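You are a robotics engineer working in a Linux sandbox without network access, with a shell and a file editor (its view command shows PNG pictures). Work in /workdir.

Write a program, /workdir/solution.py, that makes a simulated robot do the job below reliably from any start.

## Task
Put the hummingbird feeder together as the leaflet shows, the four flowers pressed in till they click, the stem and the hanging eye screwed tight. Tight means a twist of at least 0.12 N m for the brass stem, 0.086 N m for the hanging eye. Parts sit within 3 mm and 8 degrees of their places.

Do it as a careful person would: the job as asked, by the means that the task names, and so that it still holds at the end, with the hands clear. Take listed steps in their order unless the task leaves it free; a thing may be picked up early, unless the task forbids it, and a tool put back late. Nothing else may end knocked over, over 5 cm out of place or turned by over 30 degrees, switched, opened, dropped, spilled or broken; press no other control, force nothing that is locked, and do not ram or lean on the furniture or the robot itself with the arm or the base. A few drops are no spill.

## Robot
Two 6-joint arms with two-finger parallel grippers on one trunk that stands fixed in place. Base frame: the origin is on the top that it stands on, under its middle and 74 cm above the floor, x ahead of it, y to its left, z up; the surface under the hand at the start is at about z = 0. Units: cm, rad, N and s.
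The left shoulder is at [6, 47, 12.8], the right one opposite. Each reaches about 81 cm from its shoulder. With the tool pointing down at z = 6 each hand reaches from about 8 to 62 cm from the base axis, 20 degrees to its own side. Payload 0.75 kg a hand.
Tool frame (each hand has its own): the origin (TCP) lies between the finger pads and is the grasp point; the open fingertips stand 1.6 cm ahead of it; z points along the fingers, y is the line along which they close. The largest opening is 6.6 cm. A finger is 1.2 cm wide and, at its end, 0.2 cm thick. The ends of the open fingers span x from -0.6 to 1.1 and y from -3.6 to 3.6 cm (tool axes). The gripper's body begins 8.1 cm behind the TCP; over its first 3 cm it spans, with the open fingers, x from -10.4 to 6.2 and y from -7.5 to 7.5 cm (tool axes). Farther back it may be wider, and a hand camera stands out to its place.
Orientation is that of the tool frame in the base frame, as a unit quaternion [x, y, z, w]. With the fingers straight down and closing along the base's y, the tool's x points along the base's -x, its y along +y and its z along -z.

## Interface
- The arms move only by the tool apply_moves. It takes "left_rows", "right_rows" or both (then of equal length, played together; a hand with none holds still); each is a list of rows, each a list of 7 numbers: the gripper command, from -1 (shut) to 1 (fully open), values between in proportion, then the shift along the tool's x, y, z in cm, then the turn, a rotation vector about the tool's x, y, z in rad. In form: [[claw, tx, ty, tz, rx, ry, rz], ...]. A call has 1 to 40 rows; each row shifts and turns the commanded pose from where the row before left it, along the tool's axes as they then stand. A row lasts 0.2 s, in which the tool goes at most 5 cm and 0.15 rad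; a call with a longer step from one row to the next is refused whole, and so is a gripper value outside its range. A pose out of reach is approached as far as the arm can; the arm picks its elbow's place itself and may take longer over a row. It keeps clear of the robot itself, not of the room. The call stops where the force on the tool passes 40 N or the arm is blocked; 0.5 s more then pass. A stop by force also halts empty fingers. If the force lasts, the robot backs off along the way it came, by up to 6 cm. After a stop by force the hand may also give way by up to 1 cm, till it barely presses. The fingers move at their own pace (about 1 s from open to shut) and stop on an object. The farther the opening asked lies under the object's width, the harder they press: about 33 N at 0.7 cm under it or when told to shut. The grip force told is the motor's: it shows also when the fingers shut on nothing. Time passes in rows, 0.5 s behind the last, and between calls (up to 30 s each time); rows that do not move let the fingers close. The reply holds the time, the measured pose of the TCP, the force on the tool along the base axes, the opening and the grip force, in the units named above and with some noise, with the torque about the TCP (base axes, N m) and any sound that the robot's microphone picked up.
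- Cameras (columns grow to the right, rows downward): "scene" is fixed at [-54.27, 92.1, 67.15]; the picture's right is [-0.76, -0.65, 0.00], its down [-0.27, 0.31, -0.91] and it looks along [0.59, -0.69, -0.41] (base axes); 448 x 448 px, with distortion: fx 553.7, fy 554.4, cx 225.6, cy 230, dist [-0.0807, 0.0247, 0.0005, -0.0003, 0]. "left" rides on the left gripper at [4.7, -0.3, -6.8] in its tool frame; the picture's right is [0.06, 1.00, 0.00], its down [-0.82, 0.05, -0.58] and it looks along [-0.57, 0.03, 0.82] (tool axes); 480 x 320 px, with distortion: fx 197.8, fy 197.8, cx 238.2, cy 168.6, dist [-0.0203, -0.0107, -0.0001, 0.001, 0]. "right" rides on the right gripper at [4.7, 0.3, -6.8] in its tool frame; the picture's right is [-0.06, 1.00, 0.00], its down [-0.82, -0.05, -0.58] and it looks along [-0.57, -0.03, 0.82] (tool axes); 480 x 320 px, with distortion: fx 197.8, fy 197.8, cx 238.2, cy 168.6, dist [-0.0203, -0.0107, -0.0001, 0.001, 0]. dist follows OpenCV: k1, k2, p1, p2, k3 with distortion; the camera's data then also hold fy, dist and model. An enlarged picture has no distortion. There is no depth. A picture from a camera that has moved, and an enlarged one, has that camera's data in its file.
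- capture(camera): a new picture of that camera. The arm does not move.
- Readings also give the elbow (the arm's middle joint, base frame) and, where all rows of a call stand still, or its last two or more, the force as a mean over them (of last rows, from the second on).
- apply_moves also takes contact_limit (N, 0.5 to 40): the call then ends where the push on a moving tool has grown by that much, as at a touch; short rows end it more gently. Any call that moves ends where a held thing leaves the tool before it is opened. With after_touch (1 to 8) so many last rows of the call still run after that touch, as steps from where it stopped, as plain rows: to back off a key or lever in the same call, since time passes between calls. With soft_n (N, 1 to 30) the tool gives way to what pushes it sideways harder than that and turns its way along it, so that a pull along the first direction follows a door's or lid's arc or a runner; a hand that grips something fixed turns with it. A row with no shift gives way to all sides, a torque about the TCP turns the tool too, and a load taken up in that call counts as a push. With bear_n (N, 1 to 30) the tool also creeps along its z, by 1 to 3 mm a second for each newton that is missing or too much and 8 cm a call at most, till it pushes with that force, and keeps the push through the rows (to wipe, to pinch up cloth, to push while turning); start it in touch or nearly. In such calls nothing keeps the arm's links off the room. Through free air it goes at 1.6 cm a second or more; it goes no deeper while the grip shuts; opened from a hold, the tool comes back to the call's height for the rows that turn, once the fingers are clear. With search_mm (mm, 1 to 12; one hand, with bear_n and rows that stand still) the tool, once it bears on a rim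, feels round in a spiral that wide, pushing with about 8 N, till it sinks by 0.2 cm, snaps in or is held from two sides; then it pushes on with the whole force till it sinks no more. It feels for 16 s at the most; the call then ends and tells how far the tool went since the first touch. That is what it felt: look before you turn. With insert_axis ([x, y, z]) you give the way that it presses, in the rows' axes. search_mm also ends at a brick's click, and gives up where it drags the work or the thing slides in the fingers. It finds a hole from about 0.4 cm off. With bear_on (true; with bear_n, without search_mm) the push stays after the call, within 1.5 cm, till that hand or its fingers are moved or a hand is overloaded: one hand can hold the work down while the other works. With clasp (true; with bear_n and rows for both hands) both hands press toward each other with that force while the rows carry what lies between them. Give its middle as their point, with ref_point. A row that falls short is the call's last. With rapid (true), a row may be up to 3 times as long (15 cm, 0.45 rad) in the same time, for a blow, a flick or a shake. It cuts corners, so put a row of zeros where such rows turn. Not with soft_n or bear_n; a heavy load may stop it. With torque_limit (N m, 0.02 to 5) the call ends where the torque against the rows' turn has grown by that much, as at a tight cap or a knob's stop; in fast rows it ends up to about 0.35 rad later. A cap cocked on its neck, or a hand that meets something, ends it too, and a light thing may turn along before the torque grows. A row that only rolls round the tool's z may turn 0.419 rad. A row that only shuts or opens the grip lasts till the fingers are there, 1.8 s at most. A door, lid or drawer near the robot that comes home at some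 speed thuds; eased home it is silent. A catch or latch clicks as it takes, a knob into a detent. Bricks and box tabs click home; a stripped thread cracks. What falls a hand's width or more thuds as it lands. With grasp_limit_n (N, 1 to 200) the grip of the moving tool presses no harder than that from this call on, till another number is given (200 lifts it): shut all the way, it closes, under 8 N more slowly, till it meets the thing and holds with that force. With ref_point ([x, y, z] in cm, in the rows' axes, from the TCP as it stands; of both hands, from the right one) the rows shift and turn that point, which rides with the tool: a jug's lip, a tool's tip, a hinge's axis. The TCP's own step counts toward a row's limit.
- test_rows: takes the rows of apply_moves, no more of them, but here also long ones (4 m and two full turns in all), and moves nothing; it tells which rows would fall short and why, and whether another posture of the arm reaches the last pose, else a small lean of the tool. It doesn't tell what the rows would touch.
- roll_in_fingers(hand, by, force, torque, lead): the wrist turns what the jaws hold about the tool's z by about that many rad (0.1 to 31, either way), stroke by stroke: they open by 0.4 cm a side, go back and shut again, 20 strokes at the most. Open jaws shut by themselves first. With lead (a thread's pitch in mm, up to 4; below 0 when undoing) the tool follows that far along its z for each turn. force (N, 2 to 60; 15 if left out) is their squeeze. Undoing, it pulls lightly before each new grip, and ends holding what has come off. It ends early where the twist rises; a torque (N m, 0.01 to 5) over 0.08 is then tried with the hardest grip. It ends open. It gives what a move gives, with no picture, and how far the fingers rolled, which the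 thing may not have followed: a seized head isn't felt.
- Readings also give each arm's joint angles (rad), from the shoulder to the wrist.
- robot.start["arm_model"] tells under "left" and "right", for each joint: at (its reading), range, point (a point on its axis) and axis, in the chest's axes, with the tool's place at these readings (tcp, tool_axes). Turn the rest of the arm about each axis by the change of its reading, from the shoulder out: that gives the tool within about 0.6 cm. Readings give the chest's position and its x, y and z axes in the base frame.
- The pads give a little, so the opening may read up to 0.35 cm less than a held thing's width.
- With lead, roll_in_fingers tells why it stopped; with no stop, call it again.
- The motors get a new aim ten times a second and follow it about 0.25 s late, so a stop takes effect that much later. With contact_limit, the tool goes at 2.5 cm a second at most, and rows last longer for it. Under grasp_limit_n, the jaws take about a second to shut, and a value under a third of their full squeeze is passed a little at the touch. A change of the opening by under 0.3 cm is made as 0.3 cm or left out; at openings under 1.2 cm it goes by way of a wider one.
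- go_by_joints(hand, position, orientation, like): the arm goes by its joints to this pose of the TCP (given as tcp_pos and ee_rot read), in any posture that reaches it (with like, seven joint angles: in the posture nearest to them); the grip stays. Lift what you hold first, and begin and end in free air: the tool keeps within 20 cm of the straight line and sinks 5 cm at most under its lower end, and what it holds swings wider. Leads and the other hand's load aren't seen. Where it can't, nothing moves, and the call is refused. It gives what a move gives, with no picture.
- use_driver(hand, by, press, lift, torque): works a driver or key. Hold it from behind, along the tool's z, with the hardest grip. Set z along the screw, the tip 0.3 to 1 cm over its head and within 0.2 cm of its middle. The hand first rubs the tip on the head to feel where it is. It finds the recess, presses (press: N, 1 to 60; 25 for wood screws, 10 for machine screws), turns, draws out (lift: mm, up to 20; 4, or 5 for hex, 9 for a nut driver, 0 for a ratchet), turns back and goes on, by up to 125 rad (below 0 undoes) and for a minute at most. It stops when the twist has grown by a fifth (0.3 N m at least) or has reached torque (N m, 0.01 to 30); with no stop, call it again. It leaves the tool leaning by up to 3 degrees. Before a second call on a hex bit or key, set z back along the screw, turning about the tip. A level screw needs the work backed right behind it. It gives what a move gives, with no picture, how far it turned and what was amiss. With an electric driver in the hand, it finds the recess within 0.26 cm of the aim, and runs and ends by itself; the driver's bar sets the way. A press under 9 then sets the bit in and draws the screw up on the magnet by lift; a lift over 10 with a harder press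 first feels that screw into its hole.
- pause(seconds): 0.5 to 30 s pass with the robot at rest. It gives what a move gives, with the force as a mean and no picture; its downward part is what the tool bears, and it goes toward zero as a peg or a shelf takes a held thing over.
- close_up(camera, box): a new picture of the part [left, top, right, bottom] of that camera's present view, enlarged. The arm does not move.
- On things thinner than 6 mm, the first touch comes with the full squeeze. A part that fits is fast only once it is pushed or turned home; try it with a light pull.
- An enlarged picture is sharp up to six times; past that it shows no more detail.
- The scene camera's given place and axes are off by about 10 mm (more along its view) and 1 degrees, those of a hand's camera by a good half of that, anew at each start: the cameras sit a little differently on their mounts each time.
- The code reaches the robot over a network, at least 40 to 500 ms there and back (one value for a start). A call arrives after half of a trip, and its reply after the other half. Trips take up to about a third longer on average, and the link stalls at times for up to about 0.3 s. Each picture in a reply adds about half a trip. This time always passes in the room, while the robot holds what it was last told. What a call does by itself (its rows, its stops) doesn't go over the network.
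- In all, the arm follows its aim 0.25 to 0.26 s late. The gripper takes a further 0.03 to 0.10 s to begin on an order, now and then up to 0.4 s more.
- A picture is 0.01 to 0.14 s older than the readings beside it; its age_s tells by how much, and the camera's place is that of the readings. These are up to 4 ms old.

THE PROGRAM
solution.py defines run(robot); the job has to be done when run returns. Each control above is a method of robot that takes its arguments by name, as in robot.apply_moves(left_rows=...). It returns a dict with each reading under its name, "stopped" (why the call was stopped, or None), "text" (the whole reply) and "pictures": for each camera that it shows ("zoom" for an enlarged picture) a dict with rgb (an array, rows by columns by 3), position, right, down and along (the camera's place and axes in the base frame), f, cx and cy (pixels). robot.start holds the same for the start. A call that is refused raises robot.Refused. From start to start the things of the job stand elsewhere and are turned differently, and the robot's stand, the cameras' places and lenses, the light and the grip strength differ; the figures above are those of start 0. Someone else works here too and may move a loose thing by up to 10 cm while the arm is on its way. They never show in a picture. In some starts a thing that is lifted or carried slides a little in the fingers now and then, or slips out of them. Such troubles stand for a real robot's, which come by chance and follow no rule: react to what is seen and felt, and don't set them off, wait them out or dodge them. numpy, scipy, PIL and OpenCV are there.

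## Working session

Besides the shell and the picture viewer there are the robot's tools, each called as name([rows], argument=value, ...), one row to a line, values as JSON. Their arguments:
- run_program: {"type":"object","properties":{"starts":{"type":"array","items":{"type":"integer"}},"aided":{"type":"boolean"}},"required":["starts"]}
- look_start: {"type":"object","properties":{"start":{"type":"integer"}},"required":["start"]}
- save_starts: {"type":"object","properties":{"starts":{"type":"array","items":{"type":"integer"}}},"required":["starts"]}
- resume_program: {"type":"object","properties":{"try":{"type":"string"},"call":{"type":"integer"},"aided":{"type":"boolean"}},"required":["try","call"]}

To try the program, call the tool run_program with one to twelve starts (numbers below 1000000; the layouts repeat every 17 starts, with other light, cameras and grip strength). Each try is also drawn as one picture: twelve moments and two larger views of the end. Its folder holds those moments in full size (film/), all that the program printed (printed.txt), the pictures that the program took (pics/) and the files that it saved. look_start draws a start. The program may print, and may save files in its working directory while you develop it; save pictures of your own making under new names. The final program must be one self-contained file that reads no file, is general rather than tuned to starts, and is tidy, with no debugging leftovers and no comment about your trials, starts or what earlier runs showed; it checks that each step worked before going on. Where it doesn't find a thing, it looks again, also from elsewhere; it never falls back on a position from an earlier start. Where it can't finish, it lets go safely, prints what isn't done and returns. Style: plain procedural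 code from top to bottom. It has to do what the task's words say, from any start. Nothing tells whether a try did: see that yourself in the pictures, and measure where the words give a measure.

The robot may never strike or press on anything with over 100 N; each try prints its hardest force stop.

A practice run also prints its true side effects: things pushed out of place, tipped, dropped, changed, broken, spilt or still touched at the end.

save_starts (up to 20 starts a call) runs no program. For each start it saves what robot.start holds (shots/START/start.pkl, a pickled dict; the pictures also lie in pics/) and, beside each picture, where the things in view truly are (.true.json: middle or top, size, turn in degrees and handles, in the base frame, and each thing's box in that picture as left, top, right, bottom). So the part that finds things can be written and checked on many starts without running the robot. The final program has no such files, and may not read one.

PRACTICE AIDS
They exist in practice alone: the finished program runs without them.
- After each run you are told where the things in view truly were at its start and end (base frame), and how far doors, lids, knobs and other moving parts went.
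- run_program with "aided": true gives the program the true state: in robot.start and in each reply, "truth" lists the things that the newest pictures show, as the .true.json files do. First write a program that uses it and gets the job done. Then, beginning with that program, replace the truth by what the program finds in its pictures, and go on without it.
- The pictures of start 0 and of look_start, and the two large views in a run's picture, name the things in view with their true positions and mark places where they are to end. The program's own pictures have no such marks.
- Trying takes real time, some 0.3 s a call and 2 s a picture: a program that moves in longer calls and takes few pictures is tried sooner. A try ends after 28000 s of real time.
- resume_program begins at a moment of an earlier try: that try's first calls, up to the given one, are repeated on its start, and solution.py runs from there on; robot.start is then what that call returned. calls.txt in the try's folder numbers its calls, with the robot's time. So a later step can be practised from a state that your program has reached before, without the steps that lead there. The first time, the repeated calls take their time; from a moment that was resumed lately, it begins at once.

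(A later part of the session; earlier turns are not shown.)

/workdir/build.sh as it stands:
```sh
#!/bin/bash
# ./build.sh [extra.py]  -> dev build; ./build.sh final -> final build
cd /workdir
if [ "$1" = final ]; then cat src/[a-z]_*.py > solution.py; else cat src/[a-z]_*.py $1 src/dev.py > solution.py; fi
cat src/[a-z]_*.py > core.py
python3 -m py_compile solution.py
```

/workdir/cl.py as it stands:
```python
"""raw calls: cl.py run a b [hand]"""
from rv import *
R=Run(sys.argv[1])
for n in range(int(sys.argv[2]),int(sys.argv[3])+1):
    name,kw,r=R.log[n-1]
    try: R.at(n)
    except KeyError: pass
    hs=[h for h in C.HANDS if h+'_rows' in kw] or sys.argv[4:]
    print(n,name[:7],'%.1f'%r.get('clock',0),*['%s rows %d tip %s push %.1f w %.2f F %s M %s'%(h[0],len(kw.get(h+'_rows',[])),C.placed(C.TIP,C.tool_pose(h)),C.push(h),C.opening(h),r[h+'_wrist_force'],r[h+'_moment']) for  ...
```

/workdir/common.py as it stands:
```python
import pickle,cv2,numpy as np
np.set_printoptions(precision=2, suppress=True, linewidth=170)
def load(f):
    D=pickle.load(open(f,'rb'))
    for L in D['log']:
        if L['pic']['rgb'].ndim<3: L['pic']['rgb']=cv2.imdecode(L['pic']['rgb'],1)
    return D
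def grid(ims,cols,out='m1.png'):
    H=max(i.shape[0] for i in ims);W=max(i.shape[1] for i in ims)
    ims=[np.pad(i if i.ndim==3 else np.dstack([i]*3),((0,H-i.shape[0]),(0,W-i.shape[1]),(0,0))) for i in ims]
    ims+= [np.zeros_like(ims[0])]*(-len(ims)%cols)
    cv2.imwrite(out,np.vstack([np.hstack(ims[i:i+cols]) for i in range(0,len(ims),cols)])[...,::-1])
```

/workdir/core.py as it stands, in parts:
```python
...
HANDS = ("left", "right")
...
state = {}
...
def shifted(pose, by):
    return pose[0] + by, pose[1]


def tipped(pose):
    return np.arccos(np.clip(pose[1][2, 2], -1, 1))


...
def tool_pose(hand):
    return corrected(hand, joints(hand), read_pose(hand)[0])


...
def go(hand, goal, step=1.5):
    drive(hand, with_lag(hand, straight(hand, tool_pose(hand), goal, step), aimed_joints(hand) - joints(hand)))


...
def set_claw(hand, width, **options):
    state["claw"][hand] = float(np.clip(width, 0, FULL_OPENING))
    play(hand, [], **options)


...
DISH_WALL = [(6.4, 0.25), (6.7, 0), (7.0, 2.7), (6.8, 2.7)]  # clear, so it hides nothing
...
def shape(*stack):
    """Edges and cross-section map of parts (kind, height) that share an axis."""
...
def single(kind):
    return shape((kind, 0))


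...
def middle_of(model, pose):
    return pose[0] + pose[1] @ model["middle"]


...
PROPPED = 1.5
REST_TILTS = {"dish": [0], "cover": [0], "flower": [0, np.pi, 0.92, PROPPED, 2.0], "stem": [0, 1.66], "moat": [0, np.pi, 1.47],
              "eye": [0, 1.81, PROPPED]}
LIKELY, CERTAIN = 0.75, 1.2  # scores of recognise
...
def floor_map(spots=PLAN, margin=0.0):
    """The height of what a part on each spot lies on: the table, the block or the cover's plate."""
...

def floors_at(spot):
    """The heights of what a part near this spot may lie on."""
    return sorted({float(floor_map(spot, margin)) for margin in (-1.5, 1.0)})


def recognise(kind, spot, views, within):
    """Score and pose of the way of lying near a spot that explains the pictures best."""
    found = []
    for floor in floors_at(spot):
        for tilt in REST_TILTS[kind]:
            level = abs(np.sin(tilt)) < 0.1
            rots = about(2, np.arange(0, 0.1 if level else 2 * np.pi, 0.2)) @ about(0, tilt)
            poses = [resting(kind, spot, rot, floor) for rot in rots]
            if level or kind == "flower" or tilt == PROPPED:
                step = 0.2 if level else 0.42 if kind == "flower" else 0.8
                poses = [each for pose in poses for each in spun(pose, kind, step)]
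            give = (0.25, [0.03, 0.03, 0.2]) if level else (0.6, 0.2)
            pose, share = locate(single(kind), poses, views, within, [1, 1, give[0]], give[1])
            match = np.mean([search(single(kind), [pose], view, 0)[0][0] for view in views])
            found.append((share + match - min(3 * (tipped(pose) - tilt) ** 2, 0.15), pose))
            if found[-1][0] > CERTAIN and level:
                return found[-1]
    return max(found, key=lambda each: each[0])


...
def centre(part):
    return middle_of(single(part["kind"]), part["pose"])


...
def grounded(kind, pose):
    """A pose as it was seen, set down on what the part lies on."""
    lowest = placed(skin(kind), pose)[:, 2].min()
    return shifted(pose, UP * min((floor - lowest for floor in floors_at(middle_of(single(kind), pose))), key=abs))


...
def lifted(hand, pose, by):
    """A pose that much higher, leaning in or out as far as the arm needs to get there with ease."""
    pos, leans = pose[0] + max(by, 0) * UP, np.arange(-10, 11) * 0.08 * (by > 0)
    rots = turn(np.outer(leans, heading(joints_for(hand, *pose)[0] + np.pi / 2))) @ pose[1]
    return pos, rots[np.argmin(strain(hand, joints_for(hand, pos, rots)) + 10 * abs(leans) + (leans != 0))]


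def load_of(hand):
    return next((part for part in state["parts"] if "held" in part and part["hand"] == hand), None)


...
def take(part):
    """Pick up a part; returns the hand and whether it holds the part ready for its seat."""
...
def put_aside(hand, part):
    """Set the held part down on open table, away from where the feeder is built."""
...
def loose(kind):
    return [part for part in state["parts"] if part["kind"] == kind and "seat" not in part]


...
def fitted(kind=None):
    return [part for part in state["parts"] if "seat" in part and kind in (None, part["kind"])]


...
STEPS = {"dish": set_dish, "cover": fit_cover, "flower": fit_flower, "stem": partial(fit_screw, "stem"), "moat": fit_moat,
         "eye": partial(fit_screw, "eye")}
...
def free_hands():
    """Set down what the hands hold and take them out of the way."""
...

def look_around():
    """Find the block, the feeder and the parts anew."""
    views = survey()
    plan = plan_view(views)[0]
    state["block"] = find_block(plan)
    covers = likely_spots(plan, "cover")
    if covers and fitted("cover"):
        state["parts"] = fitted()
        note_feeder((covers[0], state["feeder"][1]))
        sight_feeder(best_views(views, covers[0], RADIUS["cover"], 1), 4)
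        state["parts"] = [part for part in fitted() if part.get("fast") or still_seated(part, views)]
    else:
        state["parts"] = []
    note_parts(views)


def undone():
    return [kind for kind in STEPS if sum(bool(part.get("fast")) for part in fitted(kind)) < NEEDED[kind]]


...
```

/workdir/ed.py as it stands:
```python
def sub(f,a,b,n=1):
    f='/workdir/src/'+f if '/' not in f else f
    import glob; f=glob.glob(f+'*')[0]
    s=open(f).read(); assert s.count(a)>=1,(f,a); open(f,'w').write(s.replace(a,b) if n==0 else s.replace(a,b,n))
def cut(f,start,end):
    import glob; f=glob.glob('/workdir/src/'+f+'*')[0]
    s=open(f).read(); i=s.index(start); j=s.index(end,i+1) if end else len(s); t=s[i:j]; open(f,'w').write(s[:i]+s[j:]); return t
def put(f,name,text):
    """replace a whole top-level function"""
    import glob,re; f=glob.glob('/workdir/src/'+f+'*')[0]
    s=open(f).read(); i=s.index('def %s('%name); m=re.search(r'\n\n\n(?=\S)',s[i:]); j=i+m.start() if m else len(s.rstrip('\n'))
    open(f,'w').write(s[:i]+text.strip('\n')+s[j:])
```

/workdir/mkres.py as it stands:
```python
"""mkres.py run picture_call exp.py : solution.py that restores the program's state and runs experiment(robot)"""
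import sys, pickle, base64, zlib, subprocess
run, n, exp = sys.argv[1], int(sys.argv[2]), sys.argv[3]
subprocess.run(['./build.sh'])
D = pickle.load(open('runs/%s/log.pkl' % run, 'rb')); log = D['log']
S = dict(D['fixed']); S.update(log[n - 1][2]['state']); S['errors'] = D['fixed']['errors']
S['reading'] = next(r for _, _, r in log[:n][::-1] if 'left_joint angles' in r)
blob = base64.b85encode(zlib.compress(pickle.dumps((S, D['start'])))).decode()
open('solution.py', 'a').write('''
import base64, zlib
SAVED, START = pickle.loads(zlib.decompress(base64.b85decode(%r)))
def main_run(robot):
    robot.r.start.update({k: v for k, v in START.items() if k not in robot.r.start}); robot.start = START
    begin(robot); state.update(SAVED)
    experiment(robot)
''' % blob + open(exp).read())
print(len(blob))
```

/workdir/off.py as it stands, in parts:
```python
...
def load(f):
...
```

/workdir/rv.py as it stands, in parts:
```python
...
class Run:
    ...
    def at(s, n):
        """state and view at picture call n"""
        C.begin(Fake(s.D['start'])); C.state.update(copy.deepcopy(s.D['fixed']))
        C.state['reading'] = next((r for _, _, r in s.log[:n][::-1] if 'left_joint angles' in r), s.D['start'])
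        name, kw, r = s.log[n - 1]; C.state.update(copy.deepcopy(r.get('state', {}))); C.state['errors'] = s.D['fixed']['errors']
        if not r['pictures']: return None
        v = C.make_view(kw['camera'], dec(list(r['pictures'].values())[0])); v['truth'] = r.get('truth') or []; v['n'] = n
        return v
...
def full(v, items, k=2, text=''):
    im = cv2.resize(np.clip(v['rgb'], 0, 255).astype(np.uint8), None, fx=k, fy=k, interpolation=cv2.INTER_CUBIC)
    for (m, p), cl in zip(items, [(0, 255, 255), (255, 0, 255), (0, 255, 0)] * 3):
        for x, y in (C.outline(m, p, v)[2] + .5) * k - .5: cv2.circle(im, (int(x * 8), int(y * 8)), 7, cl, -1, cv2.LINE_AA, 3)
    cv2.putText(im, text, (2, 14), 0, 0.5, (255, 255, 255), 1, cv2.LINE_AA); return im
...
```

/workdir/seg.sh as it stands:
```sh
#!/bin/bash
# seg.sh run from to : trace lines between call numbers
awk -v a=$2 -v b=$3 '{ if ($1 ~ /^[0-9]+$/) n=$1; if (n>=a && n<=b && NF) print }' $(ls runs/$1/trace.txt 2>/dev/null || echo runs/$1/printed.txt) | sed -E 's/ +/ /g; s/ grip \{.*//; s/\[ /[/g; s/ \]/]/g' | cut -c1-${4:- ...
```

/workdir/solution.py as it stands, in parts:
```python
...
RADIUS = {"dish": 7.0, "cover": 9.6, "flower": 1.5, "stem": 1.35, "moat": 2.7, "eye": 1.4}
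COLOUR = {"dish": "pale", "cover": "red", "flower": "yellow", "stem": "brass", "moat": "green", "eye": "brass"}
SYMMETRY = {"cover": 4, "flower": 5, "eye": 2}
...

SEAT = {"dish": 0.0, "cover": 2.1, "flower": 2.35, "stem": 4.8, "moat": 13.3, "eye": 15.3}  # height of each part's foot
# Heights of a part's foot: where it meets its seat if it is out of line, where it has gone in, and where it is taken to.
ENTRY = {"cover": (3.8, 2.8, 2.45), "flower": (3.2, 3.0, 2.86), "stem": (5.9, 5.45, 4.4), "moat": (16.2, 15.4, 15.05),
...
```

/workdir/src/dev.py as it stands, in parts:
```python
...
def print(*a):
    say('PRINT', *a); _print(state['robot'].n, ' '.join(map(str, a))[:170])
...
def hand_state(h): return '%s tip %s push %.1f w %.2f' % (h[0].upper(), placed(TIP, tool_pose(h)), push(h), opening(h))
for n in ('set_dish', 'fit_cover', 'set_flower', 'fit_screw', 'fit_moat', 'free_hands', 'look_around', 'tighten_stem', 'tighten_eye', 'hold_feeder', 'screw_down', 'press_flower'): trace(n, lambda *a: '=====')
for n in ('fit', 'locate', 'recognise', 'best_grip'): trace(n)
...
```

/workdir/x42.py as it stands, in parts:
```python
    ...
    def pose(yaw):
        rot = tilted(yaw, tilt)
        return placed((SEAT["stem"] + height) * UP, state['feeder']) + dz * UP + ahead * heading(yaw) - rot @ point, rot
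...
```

```bash
cd /workdir && cat > e1.py <<'EOF'
from ed import *
sub('g','''REST_TILTS = {"dish": [0], "cover": [0], "flower": [0, np.pi, 0.92, PROPPED, 2.0], "stem": [0, 1.66], "moat": [0, np.pi, 1.47],
              "eye": [0, 1.81, PROPPED]}''','''REST_TILTS = {"dish": [0], "cover": [0, 0.17, 0.45], "flower": [0, np.pi, 0.92, PROPPED, 2.0], "stem": [0, 1.66],
              "moat": [0, np.pi, 1.47], "eye": [0, 1.81, PROPPED]}''')
put('g','floors_at','''
def floors_at(spot, kind):
    """The heights of what a part near this spot may lie on; the cover may hide the dish."""
    if kind == "cover":
        return [0.0, DISH_WALL[2][1]]
    return sorted({float(floor_map(spot, margin)) for margin in (-1.5, 1.0)})
''')
sub('g','for floor in floors_at(spot):','for floor in floors_at(spot, kind):')
sub('g','floors_at(middle_of(single(kind), pose))','floors_at(middle_of(single(kind), pose), kind)')
sub('z','''def undone():''','''def uncover():
    """Take the cover off whatever it has fallen on, and look again."""
    for cover in loose("cover"):
        if cover["pose"][0][2] > 0.55:
            hand = take(cover)[0]
            go(hand, lifted(hand, tool_pose(hand), 5))
            put_aside(hand, cover)
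            look_around()


def undone():''')
sub('z','''                look_around()
            in_order = True''','''                look_around()
                uncover()
            in_order = True''')
sub('dev',"'free_hands', 'look_around',","'free_hands', 'look_around', 'uncover',")
EOF
python3 e1.py; ./build.sh
cat > xloop.py <<'EOF'

def loop(robot, until=None):
    in_order = False; state['setbacks'] = 1
    while undone() and state["setbacks"] < 5 and not (until and fitted(until) and in_order):
        try:
            if not in_order:
                free_hands()
                look_around()
                uncover()
            in_order = True
            STEPS[undone()[0]]()
        except (Trouble, robot.Refused) as trouble:
            print("Setback:", trouble)
            state["setbacks"] += 1
            in_order = False
            if 'is to be seen' in str(trouble) and state['setbacks'] > 2: break
    free_hands()
EOF
cat > mkdrop.sh <<'EOF'
#!/bin/bash
# mkdrop.sh run call dx dy dz until : let the held part go at an offset, then run the main loop
(cat xloop.py; cat <<E2
def experiment(robot):
    hand = next(h for h in HANDS if load_of(h)); part = load_of(hand)
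    go(hand, shifted(tool_pose(hand), np.array([$3, $4, $5], float)))
    set_claw(hand, 6.6); part.pop('held')
    loop(robot, '$6')
E2
) > xdrop.py
python3 mkres.py $1 $2 xdrop.py
EOF
chmod +x mkdrop.sh; ./mkdrop.sh 056_start61 191 3 10 0 cover
```

```text
20524
```

resume_program(try="056_start61", call=191, aided=true)

```text
start 61: the program ran to its end; ended at 1009 s after 231 calls; force stops 0; side effects: none; picture: runs/057_start61/film.png
truly, at the start (base frame, cm): nectar dish middle [28.5, 10.6, 3.0], turned 154.0 degrees; feeder cover middle [31.3, 41.4, 1.4], turned -100.0 degrees; ant moat middle [43.1, 6.4, 1.0], turned 172.0 degrees; feeder flower middle [26.2, -4.5, 1.1], turned -30.0 degrees; feeder flower middle [13.8, -19.8, 1.1], turned -19.0 degrees; feeder flower middle [44.3, -10.6, 1.1], turned -151.0 degrees; feeder flower middle [35.3, -3.6, 1.1], turned -101.0 degrees; brass stem middle [31.1, -15.7, 7.3], turned 95.0 degrees; hanging eye middle [15.2, -0.8, 0.7], turned 180.0 degrees; small drying block middle [28.7, -20.0, 1.3], turned -85.0 degrees; feeder leaflet middle [60.4, 3.8, 13.3], turned -96.0 degrees
truly, at the end (base frame, cm): nectar dish middle [19.3, -1.1, 3.0], turned -120.0 degrees; feeder cover middle [19.3, -1.1, 3.5], turned 97.0 degrees; ant moat middle [43.1, 6.4, 1.0], turned 172.0 degrees; feeder flower middle [9.7, -12.2, 1.1], turned -121.0 degrees; feeder flower middle [13.8, -19.8, 1.1], turned -19.0 degrees; feeder flower middle [44.3, -10.6, 1.1], turned -151.0 degrees; feeder flower middle [35.3, -3.6, 1.1], turned -101.0 degrees; brass stem middle [31.1, -15.7, 7.3], turned 95.0 degrees; hanging eye middle [4.2, -19.9, 2.2], turned 131.0 degrees; small drying block middle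 [28.7, -20.0, 1.3], turned -85.0 degrees
231 calls 231 real 471 cpu 80 clock 1009.0
```

```bash
cd /workdir && ./seg.sh 057_start61 0 300 200 | grep -v "sink:\|sight_standing" | head -40; ./mkdrop.sh 056_start61 191 2 4 0 cover
```

```text
 2 446 free_hands =====
 9 466 look_around =====
 61 607 look_around: cover6[23 11] dish1[20 0] moat0[43 7] stem0[31 -16] eye1[4 -20] flower0[45 -11] flower0[36 -3] flower0[14 -20] flower0[10 -12]
 61 607 uncover =====
 61 607 take cover
 65 644 identify: left 1.42 cover [22.91 10.64 3.] t11 | true t11 err [0.21 0.14 0.]
 82 669 sight_held: 0.59 cover [23.13 10.08 5.94] t13 | true t13 err [0.23 0.18 0.04] held [0.08 -0.21 3.13] ax [0.12 0.1]
 82 669 take: L tip [23.16 10.18 6.19] push -0.6 w 3.28 True skew -0.12 foot [0.08 -0.21 3.13]
 83 672 put_down cover
 103 703 put_down: cover [29.66 23.39 1.35] t0 | true t0 err [0.26 0.19 -0.05]
 103 703 look_around =====
 155 848 look_around: cover1[30 23] dish0[20 0] moat0[43 7] stem0[31 -16] eye1[4 -20] flower0[45 -11] flower0[36 -3] flower0[14 -20] flower0[10 -12]
 155 848 set_dish =====
 155 848 choose_site: [20. -0.32 0.]
 155 848 fit_cover =====
 155 848 take cover
 159 886 identify: left 1.45 cover [29.68 23.41 1.31] t0 | true t0 err [0.28 0.21 -0.09]
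 172 905 sight_held: 0.53 cover [30.19 22.66 4.35] t5 | true t5 err [0.29 0.16 0.05] held [0.28 -0.04 2.84] ax [-0. 0.]
 172 905 take: L tip [30.21 22.69 4.29] push -2.2 w 3.42 True skew 0.00 foot [0.28 -0.04 2.84]
 175 915 enter cover
 179 926 sight_held: 0.56 cover [19.93 -0.28 8.91] t1 | true t1 err [0.23 0.32 0.11] held [0.23 -0.04 2.76] ax [0.02 0.01]
 181 926 sight_across: 0.77 cover [19.82 -0.52 8.96] t1 | true t1 err [0.12 0.08 0.16]
 181 926 sight_feeder: 0.68 dish [19.84 -0.56 3.44] t2 | true t0 err [0.04 -0.06 0.44] lean [-0.02 -0.03]
 181 926 aim: move [0.04 -0.07 -3.32] true [0.04 0.14 -3.4]
 222 982 sight_feeder: 0.69 cover [19.45 -0.82 3.47] t1 | true t0 err [0.15 0.28 -0.03] lean [0. 0.01]
 222 982 free_hands =====
20524
```

resume_program(try="056_start61", call=191, aided=true)

```text
start 61: the program ran to its end; ended at 1253 s after 249 calls; force stops 0; side effects: none; picture: runs/058_start61/film.png
truly, at the start (base frame, cm): nectar dish middle [28.5, 10.6, 3.0], turned 154.0 degrees; feeder cover middle [31.3, 41.4, 1.4], turned -100.0 degrees; ant moat middle [43.1, 6.4, 1.0], turned 172.0 degrees; feeder flower middle [26.2, -4.5, 1.1], turned -30.0 degrees; feeder flower middle [13.8, -19.8, 1.1], turned -19.0 degrees; feeder flower middle [44.3, -10.6, 1.1], turned -151.0 degrees; feeder flower middle [35.3, -3.6, 1.1], turned -101.0 degrees; brass stem middle [31.1, -15.7, 7.3], turned 95.0 degrees; hanging eye middle [15.2, -0.8, 0.7], turned 180.0 degrees; small drying block middle [28.7, -20.0, 1.3], turned -85.0 degrees; feeder leaflet middle [60.4, 3.8, 13.3], turned -96.0 degrees
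truly, at the end (base frame, cm): nectar dish middle [19.8, -0.3, 3.0], turned -120.0 degrees; feeder cover middle [23.2, 5.6, 4.3], turned -84.0 degrees; ant moat middle [43.1, 6.4, 1.0], turned 172.0 degrees; feeder flower middle [9.7, -12.2, 1.1], turned -121.0 degrees; feeder flower middle [13.8, -19.8, 1.1], turned -19.0 degrees; feeder flower middle [44.3, -10.6, 1.1], turned -151.0 degrees; feeder flower middle [35.3, -3.6, 1.1], turned -101.0 degrees; brass stem middle [31.1, -15.7, 7.3], turned 95.0 degrees; hanging eye middle [4.2, -19.9, 2.2], turned 131.0 degrees; small drying block middle [28.7, -20.0, 1.3], turned -85.0 degrees
65 Setback: the cover is not where it was
125 Setback: the cover is not where it was
185 Setback: the cover is not where it was
245 Setback: the cover is not where it was
249 calls 249 real 654 cpu 150 clock 1252.8
```

```bash
cd /workdir && ./seg.sh 058_start61 0 400 200 | grep -v "sink:\|sight_standing" | head -50
```

```text
 2 445 free_hands =====
 9 466 look_around =====
 61 607 look_around: cover16[23 6] moat0[43 7] stem0[31 -16] flower0[45 -11] eye1[4 -20] flower0[36 -3] flower0[14 -20] flower0[10 -12]
 61 607 uncover =====
 61 607 take cover
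 65 648 PRINT Setback: the cover is not where it was
 65 648 free_hands =====
 69 663 look_around =====
 121 804 look_around: cover13[23 6] moat0[43 7] stem0[31 -16] eye1[4 -20] flower0[45 -11] flower0[35 -3] flower0[14 -20] flower0[10 -12]
 121 804 uncover =====
 121 804 take cover
 125 844 PRINT Setback: the cover is not where it was
 125 844 free_hands =====
 129 858 look_around =====
 181 999 look_around: cover16[23 6] moat0[43 7] stem0[31 -16] eye2[4 -20] flower0[45 -11] flower0[35 -3] flower0[14 -20] flower0[10 -12]
 181 999 uncover =====
 181 999 take cover
 185 1040 PRINT Setback: the cover is not where it was
 185 1040 free_hands =====
 189 1055 look_around =====
 241 1198 look_around: cover16[23 6] moat1[43 7] stem0[31 -16] eye1[4 -20] flower0[45 -11] flower0[36 -3] flower0[14 -20] flower0[10 -12]
 241 1198 uncover =====
 241 1198 take cover
 245 1238 PRINT Setback: the cover is not where it was
 245 1238 free_hands =====
```

```bash
cd /workdir && export OMP_NUM_THREADS=1 OPENBLAS_NUM_THREADS=1 && cat > q19.py <<'EOF'
from rv import *
R=Run(sys.argv[1]); n=int(sys.argv[2]); ims=[]
for k in range(n-2,n+1):
    try: v=R.at(k)
    except Exception as e: v=None
    if v is None: continue
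    T=[t for t in v['truth'] if 'cover' in t['name']]; print(k,R.log[k-1][0],[(t['centre'],t['tilt'],t.get('foot_top_z')) for t in T])
    p=[p for p in C.state['parts'] if p['kind']=='cover'][0]; print(C.centre(p),p['pose'][1][:,2])
    t0=__import__('time').time(); s,pose=C.recognise('cover',C.centre(p),[v],2.6); print(s,C.middle_of(C.single('cover'),pose),np.degrees(C.tipped(pose)),pose[1][:,2],__import__('time').time()-t0)
    ims.append(full(v,[(C.single('cover'),pose)],1.5 if v['rgb'].shape[1]==480 else 1))
grid(ims,2)
EOF
python3 q19.py 058_start61 65
```

```text
65 capture [([23.2, 5.6, 4.3], 19, [-1.5, 10.0])]
[23.27  5.63  3.86] [0.11 0.25 0.96]
0.6323896114140277 [23.66  6.    5.68] 10.4387424095371 [0.18 0.02 0.98] 3.0933151245117188
```

View /workdir/m1.png

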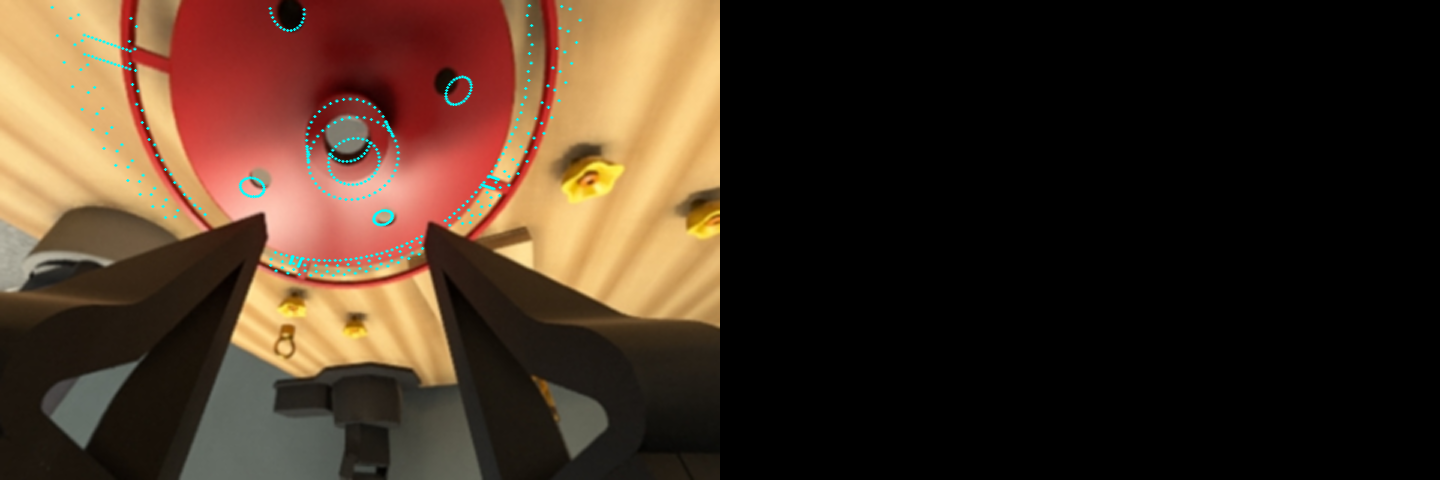

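```bash
cd /workdir && export OMP_NUM_THREADS=1 OPENBLAS_NUM_THREADS=1 && cat > e1.py <<'EOF'
from ed import *
sub('g','''"cover": [0, 0.17, 0.45], "flower": [0, np.pi, 0.92, PROPPED, 2.0], "stem": [0, 1.66],
              "moat"''','''"cover": [0, 0.12, 0.22, 0.32, 0.42], "flower": [0, np.pi, 0.92, PROPPED, 2.0],
              "stem": [0, 1.66], "moat"''')
EOF
python3 e1.py; ./build.sh; for n in 65 125 185; do python3 q19.py 058_start61 $n; done; ./mkdrop.sh 056_start61 191 2 4 0 cover
```

```text
65 capture [([23.2, 5.6, 4.3], 19, [-1.5, 10.0])]
[23.27  5.63  3.86] [0.11 0.25 0.96]
1.1676013480723866 [23.44  5.79  4.32] 18.684789802012137 [0.14 0.29 0.95] 4.681296110153198
125 capture [([23.2, 5.6, 4.3], 19, [-1.5, 10.0])]
[23.24  5.57  3.44] [0.08 0.21 0.97]
0.998523293289011 [23.44  5.75  4.25] 19.376574984882687 [0.17 0.29 0.94] 4.670945644378662
185 capture [([23.2, 5.6, 4.3], 19, [-1.5, 10.0])]
[23.31  5.64  3.89] [0.1  0.25 0.96]
1.188174965560494 [23.49  5.77  4.28] 20.135236008184986 [0.16 0.31 0.94] 4.147103786468506
20524
```

resume_program(try="056_start61", call=191, aided=true)

```text
start 61: the program ran to its end; ended at 1043 s after 245 calls; force stops 0; side effects: none; picture: runs/059_start61/film.png
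truly, at the start (base frame, cm): nectar dish middle [28.5, 10.6, 3.0], turned 154.0 degrees; feeder cover middle [31.3, 41.4, 1.4], turned -100.0 degrees; ant moat middle [43.1, 6.4, 1.0], turned 172.0 degrees; feeder flower middle [26.2, -4.5, 1.1], turned -30.0 degrees; feeder flower middle [13.8, -19.8, 1.1], turned -19.0 degrees; feeder flower middle [44.3, -10.6, 1.1], turned -151.0 degrees; feeder flower middle [35.3, -3.6, 1.1], turned -101.0 degrees; brass stem middle [31.1, -15.7, 7.3], turned 95.0 degrees; hanging eye middle [15.2, -0.8, 0.7], turned 180.0 degrees; small drying block middle [28.7, -20.0, 1.3], turned -85.0 degrees; feeder leaflet middle [60.4, 3.8, 13.3], turned -96.0 degrees
truly, at the end (base frame, cm): nectar dish middle [20.4, -0.4, 3.0], turned -120.0 degrees; feeder cover middle [20.4, -0.4, 3.5], turned -83.0 degrees; ant moat middle [43.1, 6.4, 1.0], turned 172.0 degrees; feeder flower middle [9.7, -12.2, 1.1], turned -121.0 degrees; feeder flower middle [13.8, -19.8, 1.1], turned -19.0 degrees; feeder flower middle [44.3, -10.6, 1.1], turned -151.0 degrees; feeder flower middle [35.3, -3.6, 1.1], turned -101.0 degrees; brass stem middle [31.1, -15.7, 7.3], turned 95.0 degrees; hanging eye middle [4.2, -19.9, 2.2], turned 131.0 degrees; small drying block middle [28.7, -20.0, 1.3], turned -85.0 degrees
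245 calls 245 real 530 cpu 79 clock 1043.1
```

```bash
cd /workdir && ./seg.sh 059_start61 0 400 200 | grep -v "sink:\|sight_standing" | head -40
```

```text
 2 445 free_hands =====
 9 466 look_around =====
 61 608 look_around: cover19[23 6] moat1[43 7] stem0[31 -16] eye1[4 -20] flower0[45 -11] flower0[36 -3] flower0[14 -20] flower0[10 -12]
 61 608 uncover =====
 61 608 take cover
 65 648 identify: left 1.23 cover [23.46 5.79 4.25] t20 | true t19 err [0.26 0.19 -0.05]
 81 673 sight_held: 0.55 cover [23.73 5.36 7.27] t22 | true t22 err [0.33 0.26 0.07] held [0.06 0.02 2.96] ax [0.09 0.]
 81 673 take: L tip [23.71 5.29 7.39] push -4.1 w 3.38 True skew -0.09 foot [0.06 0.02 2.96]
 82 676 put_down cover
 98 706 put_down: cover [29.95 23.07 1.35] t0 | true t0 err [0.25 0.17 -0.05]
 98 706 look_around =====
 150 850 look_around: cover1[30 23] dish0[20 0] moat0[43 7] stem0[31 -16] eye2[4 -20] flower0[45 -11] flower0[36 -3] flower0[14 -20] flower0[10 -12]
 150 850 set_dish =====
 150 850 choose_site: [19.99 -0.21 0.]
 150 850 fit_cover =====
 150 850 take cover
 154 888 identify: left 1.04 cover [29.91 23.1 1.32] t0 | true t0 err [0.21 0.2 -0.08]
 171 917 sight_held: 0.55 cover [30.47 22.49 4.29] t5 | true t5 err [0.27 0.19 -0.01] held [0.31 -0.01 2.9] ax [-0. 0.01]
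 171 917 take: L tip [30.47 22.47 4.28] push -3.3 w 3.28 True skew 0.00 foot [0.31 -0.01 2.9]
 174 927 enter cover
 179 941 sight_held: 0.55 cover [20. -0.33 9.23] t1 | true t1 err [0.3 0.27 0.03] held [0.27 -0.01 2.88] ax [-0.01 0.01]
 181 941 sight_across: 0.80 cover [19.95 -0.34 9.19] t1 | true t1 err [0.25 0.16 0.09]
 181 941 sight_feeder: 0.63 dish [20.73 0.99 2.19] t1 | true t0 err [0.93 1.29 -0.81] lean [0.01 0.01]
 181 941 aim: move [-1.49 0.41 -4.8] true [-0.22 0.05 -3.8]
 201 971 sight_held: 0.55 cover [20.65 1.14 8.07] t0 | true t1 err [0.25 0.24 -0.03] held [0.27 -0.01 2.93] ax [-0.01 0.01]
 203 971 sight_across: 0.79 cover [20.63 1.1 8.23] t1 | true t1 err [0.23 0.3 0.13]
 203 971 sight_feeder: 0.71 dish [19.98 -0.12 3.39] t2 | true t0 err [0.18 0.18 0.39] lean [-0.02 -0.03]
 203 971 aim: move [1.37 -0.32 -2.64] true [1.22 -0.3 -2.7]
 237 1018 sight_feeder: 0.68 cover [20.67 -0.14 3.46] t1 | true t0 err [0.27 0.26 -0.04] lean [0. 0.01]
 237 1018 free_hands =====
```

```bash
cd /workdir && ./seg.sh 056_start30 160 232 190 | grep -v "sink:"| head -12;  ./seg.sh 054_start23 715 730 200 | head; ./mkdrop.sh 056_start61 191 0 0 -0.5 cover
```

```text
 162 300 sight_held: 0.74 flower [21.03 -2.73 6.3] t1 | true t1 err [0.83 0.17 -0.] held [0.42 -0.06 2.86] ax [-0.01 0.02]
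 162 300 sight_feeder: 0.59 cover [19.85 0.13 3.39] t1 | true t0 err [0.85 0.13 -0.11] lean [-0.01 0.01]
 162 300 aim: move [1.64 0.23 -2.01] true z -2.00
 172 310 stopped: stopped in row 2 (right hand): the held thing left the tool; the commanded pose is now the
 172 312 PRINT Setback: the right arm was stopped: stopped in row 2 (right hand): the held thing left the tool; the commanded pose is now the measured one
 172 312 free_hands =====
 177 324 look_around =====
 229 445 sight_feeder: 0.76 cover [19.47 1.1 3.26] t1 | true t0 err [0.87 -0. -0.24] lean [0. -0.01]
 229 445 look_around: cover0[19 1] dish0[19 1] moat180[4 -23] stem0[30 -26] eye98[36 -41] flower48[23 -18] flower0[33 -16] flower0[39 -17] flower1[44 -21]
 229 445 set_flower =====
 229 445 take flower
 716 1067 twist: 0.00 R tip [20.79 0.89 5.61] push 0.5 w 2.39 other 20
 717 1068 twist: 0.17 R tip [20.88 0.87 5.61] push 1.9 w 2.39 other 19
 718 1069 twist: 0.13 R tip [20.8 0.8 5.64] push 0.3 w 2.39 other 18
 719 1070 twist: 0.15 R tip [20.97 0.76 5.65] push 0.4 w 2.31 other 20
 720 1072 twist: 0.04 R tip [21.15 0.75 5.63] push 1.2 w 2.25 other 19
 721 1072 stopped: stopped in row 2 (right hand): the held thing left the tool; the commanded pose is now the
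 721 1073 PRINT Setback: the right arm was stopped: stopped in row 2 (right hand): the held thing left the tool; the commanded pose is now the measured one
 721 1073 free_hands =====
 730 1101 look_around =====
20524
```

resume_program(try="056_start61", call=191, aided=true)

```text
start 61: the program ran to its end; ended at 1030 s after 245 calls; force stops 0; side effects: none; picture: runs/060_start61/film.png
truly, at the start (base frame, cm): nectar dish middle [28.5, 10.6, 3.0], turned 154.0 degrees; feeder cover middle [31.3, 41.4, 1.4], turned -100.0 degrees; ant moat middle [43.1, 6.4, 1.0], turned 172.0 degrees; feeder flower middle [26.2, -4.5, 1.1], turned -30.0 degrees; feeder flower middle [13.8, -19.8, 1.1], turned -19.0 degrees; feeder flower middle [44.3, -10.6, 1.1], turned -151.0 degrees; feeder flower middle [35.3, -3.6, 1.1], turned -101.0 degrees; brass stem middle [31.1, -15.7, 7.3], turned 95.0 degrees; hanging eye middle [15.2, -0.8, 0.7], turned 180.0 degrees; small drying block middle [28.7, -20.0, 1.3], turned -85.0 degrees; feeder leaflet middle [60.4, 3.8, 13.3], turned -96.0 degrees
truly, at the end (base frame, cm): nectar dish middle [20.2, -0.9, 3.0], turned -120.0 degrees; feeder cover middle [20.2, -0.8, 3.5], turned -168.0 degrees; ant moat middle [43.1, 6.4, 1.0], turned 172.0 degrees; feeder flower middle [9.7, -12.2, 1.1], turned -121.0 degrees; feeder flower middle [13.8, -19.8, 1.1], turned -19.0 degrees; feeder flower middle [44.3, -10.6, 1.1], turned -151.0 degrees; feeder flower middle [35.3, -3.6, 1.1], turned -101.0 degrees; brass stem middle [31.1, -15.7, 7.3], turned 95.0 degrees; hanging eye middle [4.2, -19.9, 2.2], turned 131.0 degrees; small drying block middle [28.7, -20.0, 1.3], turned -85.0 degrees
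245 calls 245 real 610 cpu 82 clock 1029.4
```

```bash
cd /workdir && ./seg.sh 060_start61 0 400 200 | grep -v "sink:\|sight_standing" | head -40
```

```text
 2 445 free_hands =====
 10 467 look_around =====
 62 608 look_around: cover1[20 0] moat0[43 7] stem0[31 -16] eye2[4 -20] flower0[45 -11] flower0[36 -4] flower0[10 -12] flower0[14 -20]
 62 608 uncover =====
 62 608 take cover
 66 649 identify: left 0.79 cover [20.09 0.5 3.34] t11 | true t0 err [0.19 0.9 -0.16]
 82 675 sight_held: 0.31 cover [20.53 -0.37 6.07] t7 | true t3 err [0.33 0.33 -0.23] held [-0.21 -0. 2.93] ax [0.05 0.06]
 82 675 take: L tip [20.24 -0.03 6.09] push -2.6 w 3.22 True skew -0.05 foot [-0.21 -0. 2.93]
 83 678 put_down cover
 101 706 put_down: cover [29.82 23.21 1.35] t0 | true t0 err [0.72 1.11 -0.05]
 101 706 look_around =====
 153 850 look_around: cover1[29 22] dish1[20 0] moat0[43 7] stem0[31 -16] eye2[4 -20] flower0[45 -11] flower0[36 -3] flower0[14 -20] flower0[10 -12]
 153 850 set_dish =====
 153 850 choose_site: [20.31 -0.27 0.]
 153 850 fit_cover =====
 153 850 take cover
 157 887 identify: left 1.45 cover [29.33 22.31 1.33] t0 | true t0 err [0.23 0.21 -0.07]
 168 902 sight_held: 0.60 cover [29.79 21.62 4.37] t5 | true t5 err [0.29 0.22 -0.03] held [0.31 -0.02 2.83] ax [-0. 0.]
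 168 902 take: L tip [29.81 21.61 4.3] push -2.8 w 3.44 True skew 0.00 foot [0.31 -0.02 2.83]
 171 912 enter cover
 175 922 sight_held: 0.52 cover [20.22 -0.14 8.93] t1 | true t1 err [0.22 0.26 0.03] held [0.29 -0.06 2.86] ax [-0.01 -0.]
 177 922 sight_across: 0.77 cover [20.23 -0.29 9.03] t1 | true t1 err [0.23 0.11 0.13]
 177 922 sight_feeder: 0.68 dish [20.66 0.21 3.21] t2 | true t0 err [0.46 0.61 0.21] lean [-0.01 -0.03]
 177 922 aim: move [0.41 0.46 -3.63] true [0.2 -0. -3.6]
 202 958 sight_held: 0.55 cover [20.64 0.41 9.3] t0 | true t1 err [0.24 0.31 0.1] held [0.24 -0.05 2.81] ax [-0.01 -0.]
 204 958 sight_across: 0.76 cover [20.59 0.22 9.37] t1 | true t1 err [0.19 0.12 0.17]
 204 958 sight_feeder: 0.67 dish [20.4 -0.15 3.2] t1 | true t0 err [0.2 0.25 0.2] lean [-0.01 -0.02]
 204 958 aim: move [-0.18 -0.37 -3.97] true [-0.2 -0.5 -3.8]
 237 1004 sight_feeder: 0.65 cover [20.38 -0.58 3.49] t0 | true t0 err [0.18 0.22 -0.01] lean [-0. 0.]
 237 1004 free_hands =====
```

```bash
cd /workdir && export OMP_NUM_THREADS=1 OPENBLAS_NUM_THREADS=1 && python3 cl.py 056_start30 163 177 | cut -c1-220; ./seg.sh 056_start30 0 162 190 | grep "look_around\|take_stock\|take \|put_down\|set_flower\|identify"; python3 - <<'EOF'
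import pickle
D=pickle.load(open('/workdir/runs/056_start30/log.pkl','rb'))
for n in (161,162,181,183,185):
    r=D['log'][n-1][2]
    print(n,[(t['name'][-6:],t['centre'],t['tilt']) for t in r.get('truth',[]) if 'flower' in t['name'] or 'cover' in t['name']])
EOF
```

```text
163 apply_m 301.6 r rows 3 tip [21.95 -3.67  5.69] push -0.2 w 2.72 F [5.8, 16.8, -1.8] M [-0.27, 0.14, -0.04] 
164 apply_m 303.0 r rows 4 tip [22.03 -3.51  5.78] push 0.0 w 2.72 F [5.9, 15.7, -1.2] M [-0.38, 0.06, 0.01] 
165 apply_m 304.6 r rows 4 tip [21.99 -3.84  5.56] push -0.7 w 2.72 F [5.3, 13.4, -2.1] M [-0.24, -0.01, -0.02] 
166 apply_m 305.6 r rows 2 tip [21.9  -4.    5.31] push 3.9 w 2.72 F [2.3, 5.3, 3.9] M [-0.37, 0.05, -0.02] 
167 apply_m 306.5 r rows 2 tip [21.89 -3.99  5.29] push 2.5 w 2.72 F [-1.1, -2.2, 3.5] M [-0.3, 0.0, 0.0] 
168 apply_m 307.5 r rows 2 tip [21.88 -4.06  4.97] push -1.1 w 2.72 F [-4.0, -10.3, -0.3] M [0.34, -0.11, 0.02] 
169 apply_m 308.5 r rows 2 tip [21.88 -4.07  4.87] push 2.4 w 2.72 F [-1.6, -4.0, 3.3] M [-0.12, 0.05, -0.01] 
170 apply_m 309.5 r rows 2 tip [21.86 -4.11  4.44] push -0.3 w 2.72 F [-4.4, -8.1, 0.5] M [0.27, -0.07, 0.0] 
171 apply_m 310.5 r rows 2 tip [21.87 -4.1   4.42] push 4.0 w 2.72 F [-2.0, -3.4, 5.3] M [-0.3, 0.16, -0.05] 
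172 apply_m 312.2 r rows 2 tip [21.96 -4.2   4.08] push -2.5 w 0.00 F [-2.4, -7.5, -2.0] M [0.34, -0.07, 0.02] stopped in row 2 (right hand): the held thing left the tool;
173 apply_m 313.6 r rows 4 tip [21.86 -4.36  8.3 ] push -8.4 w 0.00 F [-0.3, 0.3, -9.2] M [0.36, -0.04, -0.03] 
174 apply_m 314.6 l rows 1 tip [32.54 38.03 23.89] push -0.3 w 6.56 F [-1.3, 1.2, -1.8] M [-0.18, -0.15, -0.02] 
175 apply_m 316.4 r rows 5 tip [21.86 -4.45 13.83] push -6.0 w 0.00 F [0.5, 1.3, -6.7] M [0.36, -0.04, -0.02] 
176 apply_m 322.5 r rows 27 tip [ 32.71 -38.13  23.64] push -0.3 w 0.00 F [11.4, 5.1, 4.8] M [-0.01, -0.12, 0.05] 
177 apply_m 324.1 r rows 1 tip [ 32.59 -38.15  23.58] push -1.4 w 6.60 F [9.2, 3.9, 2.6] M [-0.03, -0.14, -0.04] 
 52 123 take_stock: cover0[18 20] dish2[32 -3] moat1[4 -23] stem0[30 -26] eye99[36 -41] flower0[33 -16] flower0[44 -21] flower0[39 -17] flower0[19 -15]
 52 123 take dish
 56 161 identify: right 1.03 dish [32.06 -3.28 2.95] t2 | true t0 err [0.96 0.12 -0.05]
 68 173 put_down dish
 85 196 put_down: dish [20.05 -0.18 2.95] t0 | true t0 err [0.85 0.02 -0.05]
 85 196 take cover
 91 212 identify: left 1.13 cover [17.68 19.91 1.39] t1 | true t0 err [0.78 0.01 -0.01]
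 133 261 set_flower =====
 133 261 take flower
 141 278 identify: right 1.60 flower [19.35 -15.07 1.15] t0 | true t0 err [0.95 0.13 0.05]
161 [(' cover', [19.0, 0.0, 3.5], 0), ('flower', [43.4, -20.9, 1.1], 0), ('flower', [37.9, -17.0, 1.1], 0), ('flower', [20.2, -2.9, 6.3], 1), ('flower', [31.7, -15.6, 1.1], 0)]
162 [(' cover', [19.0, 0.0, 3.5], 0), ('flower', [43.4, -20.9, 1.1], 0), ('flower', [37.9, -17.0, 1.1], 0), ('flower', [20.2, -2.9, 6.3], 1), ('flower', [31.7, -15.6, 1.1], 0)]
181 [(' cover', [18.6, 1.1, 3.5], 0), ('flower', [43.4, -20.9, 1.1], 0), ('flower', [37.9, -17.0, 1.1], 0), ('flower', [22.3, -18.3, 0.9], 52), ('flower', [31.7, -15.6, 1.1], 0)]
183 [(' cover', [18.6, 1.1, 3.5], 0), ('flower', [43.4, -20.9, 1.1], 0), ('flower', [37.9, -17.0, 1.1], 0), ('flower', [22.3, -18.3, 0.9], 52), ('flower', [31.7, -15.6, 1.1], 0)]
185 [(' cover', [18.6, 1.1, 3.5], 0), ('flower', [43.4, -20.9, 1.1], 0), ('flower', [37.9, -17.0, 1.1], 0), ('flower', [22.3, -18.3, 0.9], 52), ('flower', [31.7, -15.6, 1.1], 0)]
```

```bash
cd /workdir && export OMP_NUM_THREADS=1 OPENBLAS_NUM_THREADS=1 && cat q10.py; cat runs/056_start30/printed.txt; python3 q10.py runs/056_* 2>&1 | tail -60 | cut -c1-200
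```

```text
from rv import *
rows=[]
for run in sys.argv[1:]:
    R=Run(run); L=open('runs/%s/trace.txt'%run).read().splitlines()
    for i,l in enumerate(L):
        if 'enter flower' not in l: continue
        A=[m for m in L[i:i+6] if ' aim:' in m]; S=[m for m in L[i:i+7] if 'sink:' in m or 'stopped' in m]
        if not A or not S: continue
        n,m=int(A[0].split()[0]),int(S[0].split()[0])
        if 'stopped' in S[0]: m-=1
        R.at(n); ev={e[1]:e[2] for e in R.events(n)}
        part=[p for p in C.state['parts'] if 'held' in p][0]; hand=part['hand']; t0=C.tool_pose(hand)
        held=C.compose(C.inverse(t0),ev['sight_held']); goal=ev['aim']
        T=R.log[n-1][2]['truth']; F=min((t for t in T if 'flower' in t['name']),key=lambda t:np.linalg.norm(t['centre']-ev['sight_held'][0]),default={'centre':np.full(3,np.nan)}); K=[t for t in T if 'cover' in t['name']]
        ve=(C.middle_of(C.single('flower'),ev['sight_held'])-F['centre'])[:2]-((ev['sight_feeder'][0]-K[0]['centre'])[:2] if K else np.nan)
        R.at(m); p=C.compose(C.tool_pose(hand),held); g=C.compose(goal,held); tip=C.placed(C.TIP,C.tool_pose(hand))
        k=m+1
        while 'bear' and abs(R.log[k-1][2].get(hand+'_grip_width',9)-R.log[m-1][2][hand+'_grip_width'])<0.5 and k<m+4: k+=1
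        R.at(k-1); tip=C.placed(C.TIP,C.tool_pose(hand)); R.at(k); kick=C.placed(C.TIP,C.tool_pose(hand))-tip
        e=(p[0]-g[0])[:2]
        print(run,m,hand[0],'exec %.2f'%np.linalg.norm(e),'tot %.2f'%np.linalg.norm(e-ve),'z %.2f'%(3.2+p[0][2]-g[0][2]),'tilt %.1f'%np.degrees(C.tipped(p)),'kick',kick,S[0].split()[3],*[h for j in range(m-1,k+2) for h in R.log[j][2]['heard']])
172 Setback: the right arm was stopped: stopped in row 2 (right hand): the held thing left the tool; the commanded pose is now the measured one
1380 The feeder is put together.
1380 calls 1380 real 3251 cpu 185 clock 2017.6
Traceback (most recent call last):
  File "/workdir/q10.py", line 4, in <module>
    R=Run(run); L=open('runs/%s/trace.txt'%run).read().splitlines()
  File "/workdir/rv.py", line 7, in __init__
    s.name = name; s.D = pickle.load(open(glob.glob('runs/%s/log.pkl' % name)[0], 'rb')); s.log = s.D['log']
                                          ~~~~~~~~~~~~~~~~~~~~~~~~~~~~~~~~~~~^^^
IndexError: list index out of range
```

```bash
cd /workdir && export OMP_NUM_THREADS=1 OPENBLAS_NUM_THREADS=1 && python3 q10.py $(cd runs; ls -d 056_*) 2>&1 | sed 's/056_start//' | cut -c1-140
```

```text
30 171 r exec 0.18 tot 0.23 z 3.13 tilt 0.7 kick [ 0.09 -0.1  -0.34] stopped
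30 262 r exec 0.21 tot 0.15 z 2.87 tilt 0.3 kick [ 0.09 -0.   -0.03] True
30 333 r exec 0.05 tot 0.14 z 2.91 tilt 0.6 kick [-0.02 -0.11 -0.28] True
30 394 r exec 0.24 tot 0.25 z 2.68 tilt 0.5 kick [-0.01  0.01  0.02] True
30 474 r exec 0.06 tot 0.25 z 2.76 tilt 0.6 kick [-0.02  0.01 -0.11] True
37 201 r exec 0.08 tot 0.07 z 2.92 tilt 0.5 kick [-0.03  0.01 -0.01] True
37 257 r exec 0.04 tot 0.14 z 2.85 tilt 0.4 kick [-0.01 -0.01 -0.01] True
37 321 r exec 0.23 tot 0.24 z 2.59 tilt 1.3 kick [-0.03  0.04  0.02] True
37 378 r exec 0.11 tot 0.26 z 2.86 tilt 0.2 kick [ 0.    0.   -0.01] True
38 210 l exec 0.12 tot 0.16 z 2.79 tilt 0.8 kick [0. 0. 0.] True
38 328 r exec 0.22 tot 0.29 z 2.72 tilt 0.6 kick [-0.01  0.03 -0.02] True
38 388 r exec 0.19 tot 0.22 z 3.05 tilt 1.4 kick [0. 0. 0.] False
38 531 l exec 0.07 tot 0.03 z 2.82 tilt 0.5 kick [-0.05 -0.04 -0.01] True
39 193 r exec 0.34 tot 0.37 z 2.65 tilt 1.1 kick [-0.02  0.03 -0.  ] True
39 253 r exec 0.10 tot 0.06 z 2.91 tilt 0.7 kick [-0.02 -0.23 -0.25] True
39 311 r exec 0.15 tot 0.21 z 2.92 tilt 0.4 kick [-0.02  0.02 -0.01] True
39 435 r exec 0.10 tot 0.21 z 2.90 tilt 0.8 kick [-0.04 -0.01 -0.1 ] True
40 228 r exec 0.14 tot 0.14 z 2.72 tilt 0.2 kick [ 0.01 -0.01 -0.02] True
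40 296 r exec 0.18 tot 0.17 z 2.51 tilt 1.0 kick [-0.04  0.02 -0.02] True
40 352 r exec 0.17 tot 0.15 z 2.79 tilt 0.5 kick [ 0.02  0.04 -0.07] True
40 421 l exec 0.29 tot 0.37 z 2.43 tilt 1.2 kick [-0.03  0.06 -0.22] True
45 192 r exec 0.20 tot 0.20 z 2.88 tilt 0.6 kick [ 0.05 -0.05  0.  ] True
45 248 r exec 0.04 tot 0.09 z 2.71 tilt 0.7 kick [-0.04 -0.02  0.01] True
45 309 r exec 0.22 tot 0.22 z 2.78 tilt 0.6 kick [0.03 0.05 0.02] True
45 433 r exec 0.16 tot 0.10 z 2.86 tilt 0.6 kick [ 0.09 -0.03  0.01] True
47 190 r exec 0.19 tot 0.07 z 2.82 tilt 1.0 kick [-0.01 -0.02 -0.04] True
47 248 r exec 0.23 tot 0.22 z 2.72 tilt 0.6 kick [-0.01  0.01 -0.  ] True
47 306 r exec 0.12 tot 0.16 z 2.90 tilt 0.1 kick [-0.04 -0.01 -0.1 ] True
47 362 r exec 0.09 tot 0.09 z 2.88 tilt 0.0 kick [-0.06 -0.03 -0.09] True
48 378 r exec 0.15 tot 0.14 z 2.83 tilt 0.4 kick [-0.03  0.   -0.17] True
48 435 r exec 0.13 tot 0.18 z 2.87 tilt 0.6 kick [ 0.01  0.04 -0.03] True
48 498 r exec 0.02 tot 0.19 z 2.77 tilt 1.7 kick [-0.   -0.   -0.01] True
48 609 l exec 0.16 tot 0.10 z 2.87 tilt 1.2 kick [ 0.02  0.03 -0.05] True
49 225 r exec 0.19 tot 0.26 z 2.75 tilt 1.8 kick [-0.01  0.   -0.02] True
49 291 r exec 0.19 tot 0.27 z 2.67 tilt 1.2 kick [-0.05  0.11 -0.03] True
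49 437 r exec 0.13 tot 0.22 z 2.89 tilt 0.5 kick [-0.02 -0.06 -0.22] True
49 550 l exec 0.07 tot 0.17 z 2.84 tilt 0.7 kick [ 0.   -0.02 -0.02] True
50 305 r exec 0.19 tot 0.16 z 2.70 tilt 0.6 kick [-0.06  0.   -0.03] True
50 367 r exec 0.06 tot 0.09 z 2.67 tilt 0.2 kick [ 0.05 -0.01 -0.02] True
50 427 r exec 0.06 tot 0.03 z 2.92 tilt 1.4 kick [-0.02 -0.05 -0.23] True
50 485 l exec 0.14 tot 0.15 z 2.76 tilt 0.3 kick [-0.01 -0.01 -0.01] True
61 272 r exec 0.08 tot 0.12 z 2.78 tilt 0.4 kick [-0.    0.02 -0.04] True
61 336 r exec 0.16 tot 0.13 z 2.91 tilt 0.2 kick [-0.07  0.01 -0.16] True
61 397 r exec 0.13 tot 0.16 z 2.92 tilt 0.3 kick [-0.01 -0.02 -0.11] True
61 476 r exec 0.06 tot 0.13 z 2.93 tilt 0.7 kick [-0.05 -0.   -0.14] True
```

```bash
cd /workdir && export OMP_NUM_THREADS=1 OPENBLAS_NUM_THREADS=1 && cat > e1.py <<'EOF'
from ed import *
line='''SEAT = {"dish": 0.0, "cover": 2.1, "flower": 2.35, "stem": 4.8, "moat": 13.3, "eye": 15.3}  # height of each part's foot
'''
sub('j',line,'')
sub('d','COLOUR = {',line.replace("# height of each part's foot","# height of each part's foot in the feeder")+'COLOUR = {')
sub('g','return [0.0, DISH_WALL[2][1]]','return [0.0, SEAT["cover"]]')
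EOF
python3 e1.py; ./build.sh
cat > mkrep.py <<'EOF'
"""mkrep.py run a b 'extra kwargs for first call' : replay logged calls a..b"""
import sys,pickle
D=pickle.load(open('runs/%s/log.pkl'%sys.argv[1],'rb')); calls=[(n,k) for n,k,_ in D['log'][int(sys.argv[2])-1:int(sys.argv[3])]]
pre=sys.argv[4] if len(sys.argv)>4 else 'pass'
open('solution.py','w').write('''import os
CALLS=%r
def run(robot):
    %s
    for n,k in CALLS:
        r=getattr(robot,n)(**k); print(r.get('right_tcp_pos'),r.get('right_grip_width'),r.get('right_grasp_force'),r.get('right_wrist_force'),(r.get('stopped') or '')[:70],[l for l in r['text'].splitlines() if l.startswith('heard')])
    open('/workdir/nothing_here','r') if False else None
'''%(calls,pre))
EOF
python3 mkrep.py 056_start30 163 172
```

```text
(no output)
```

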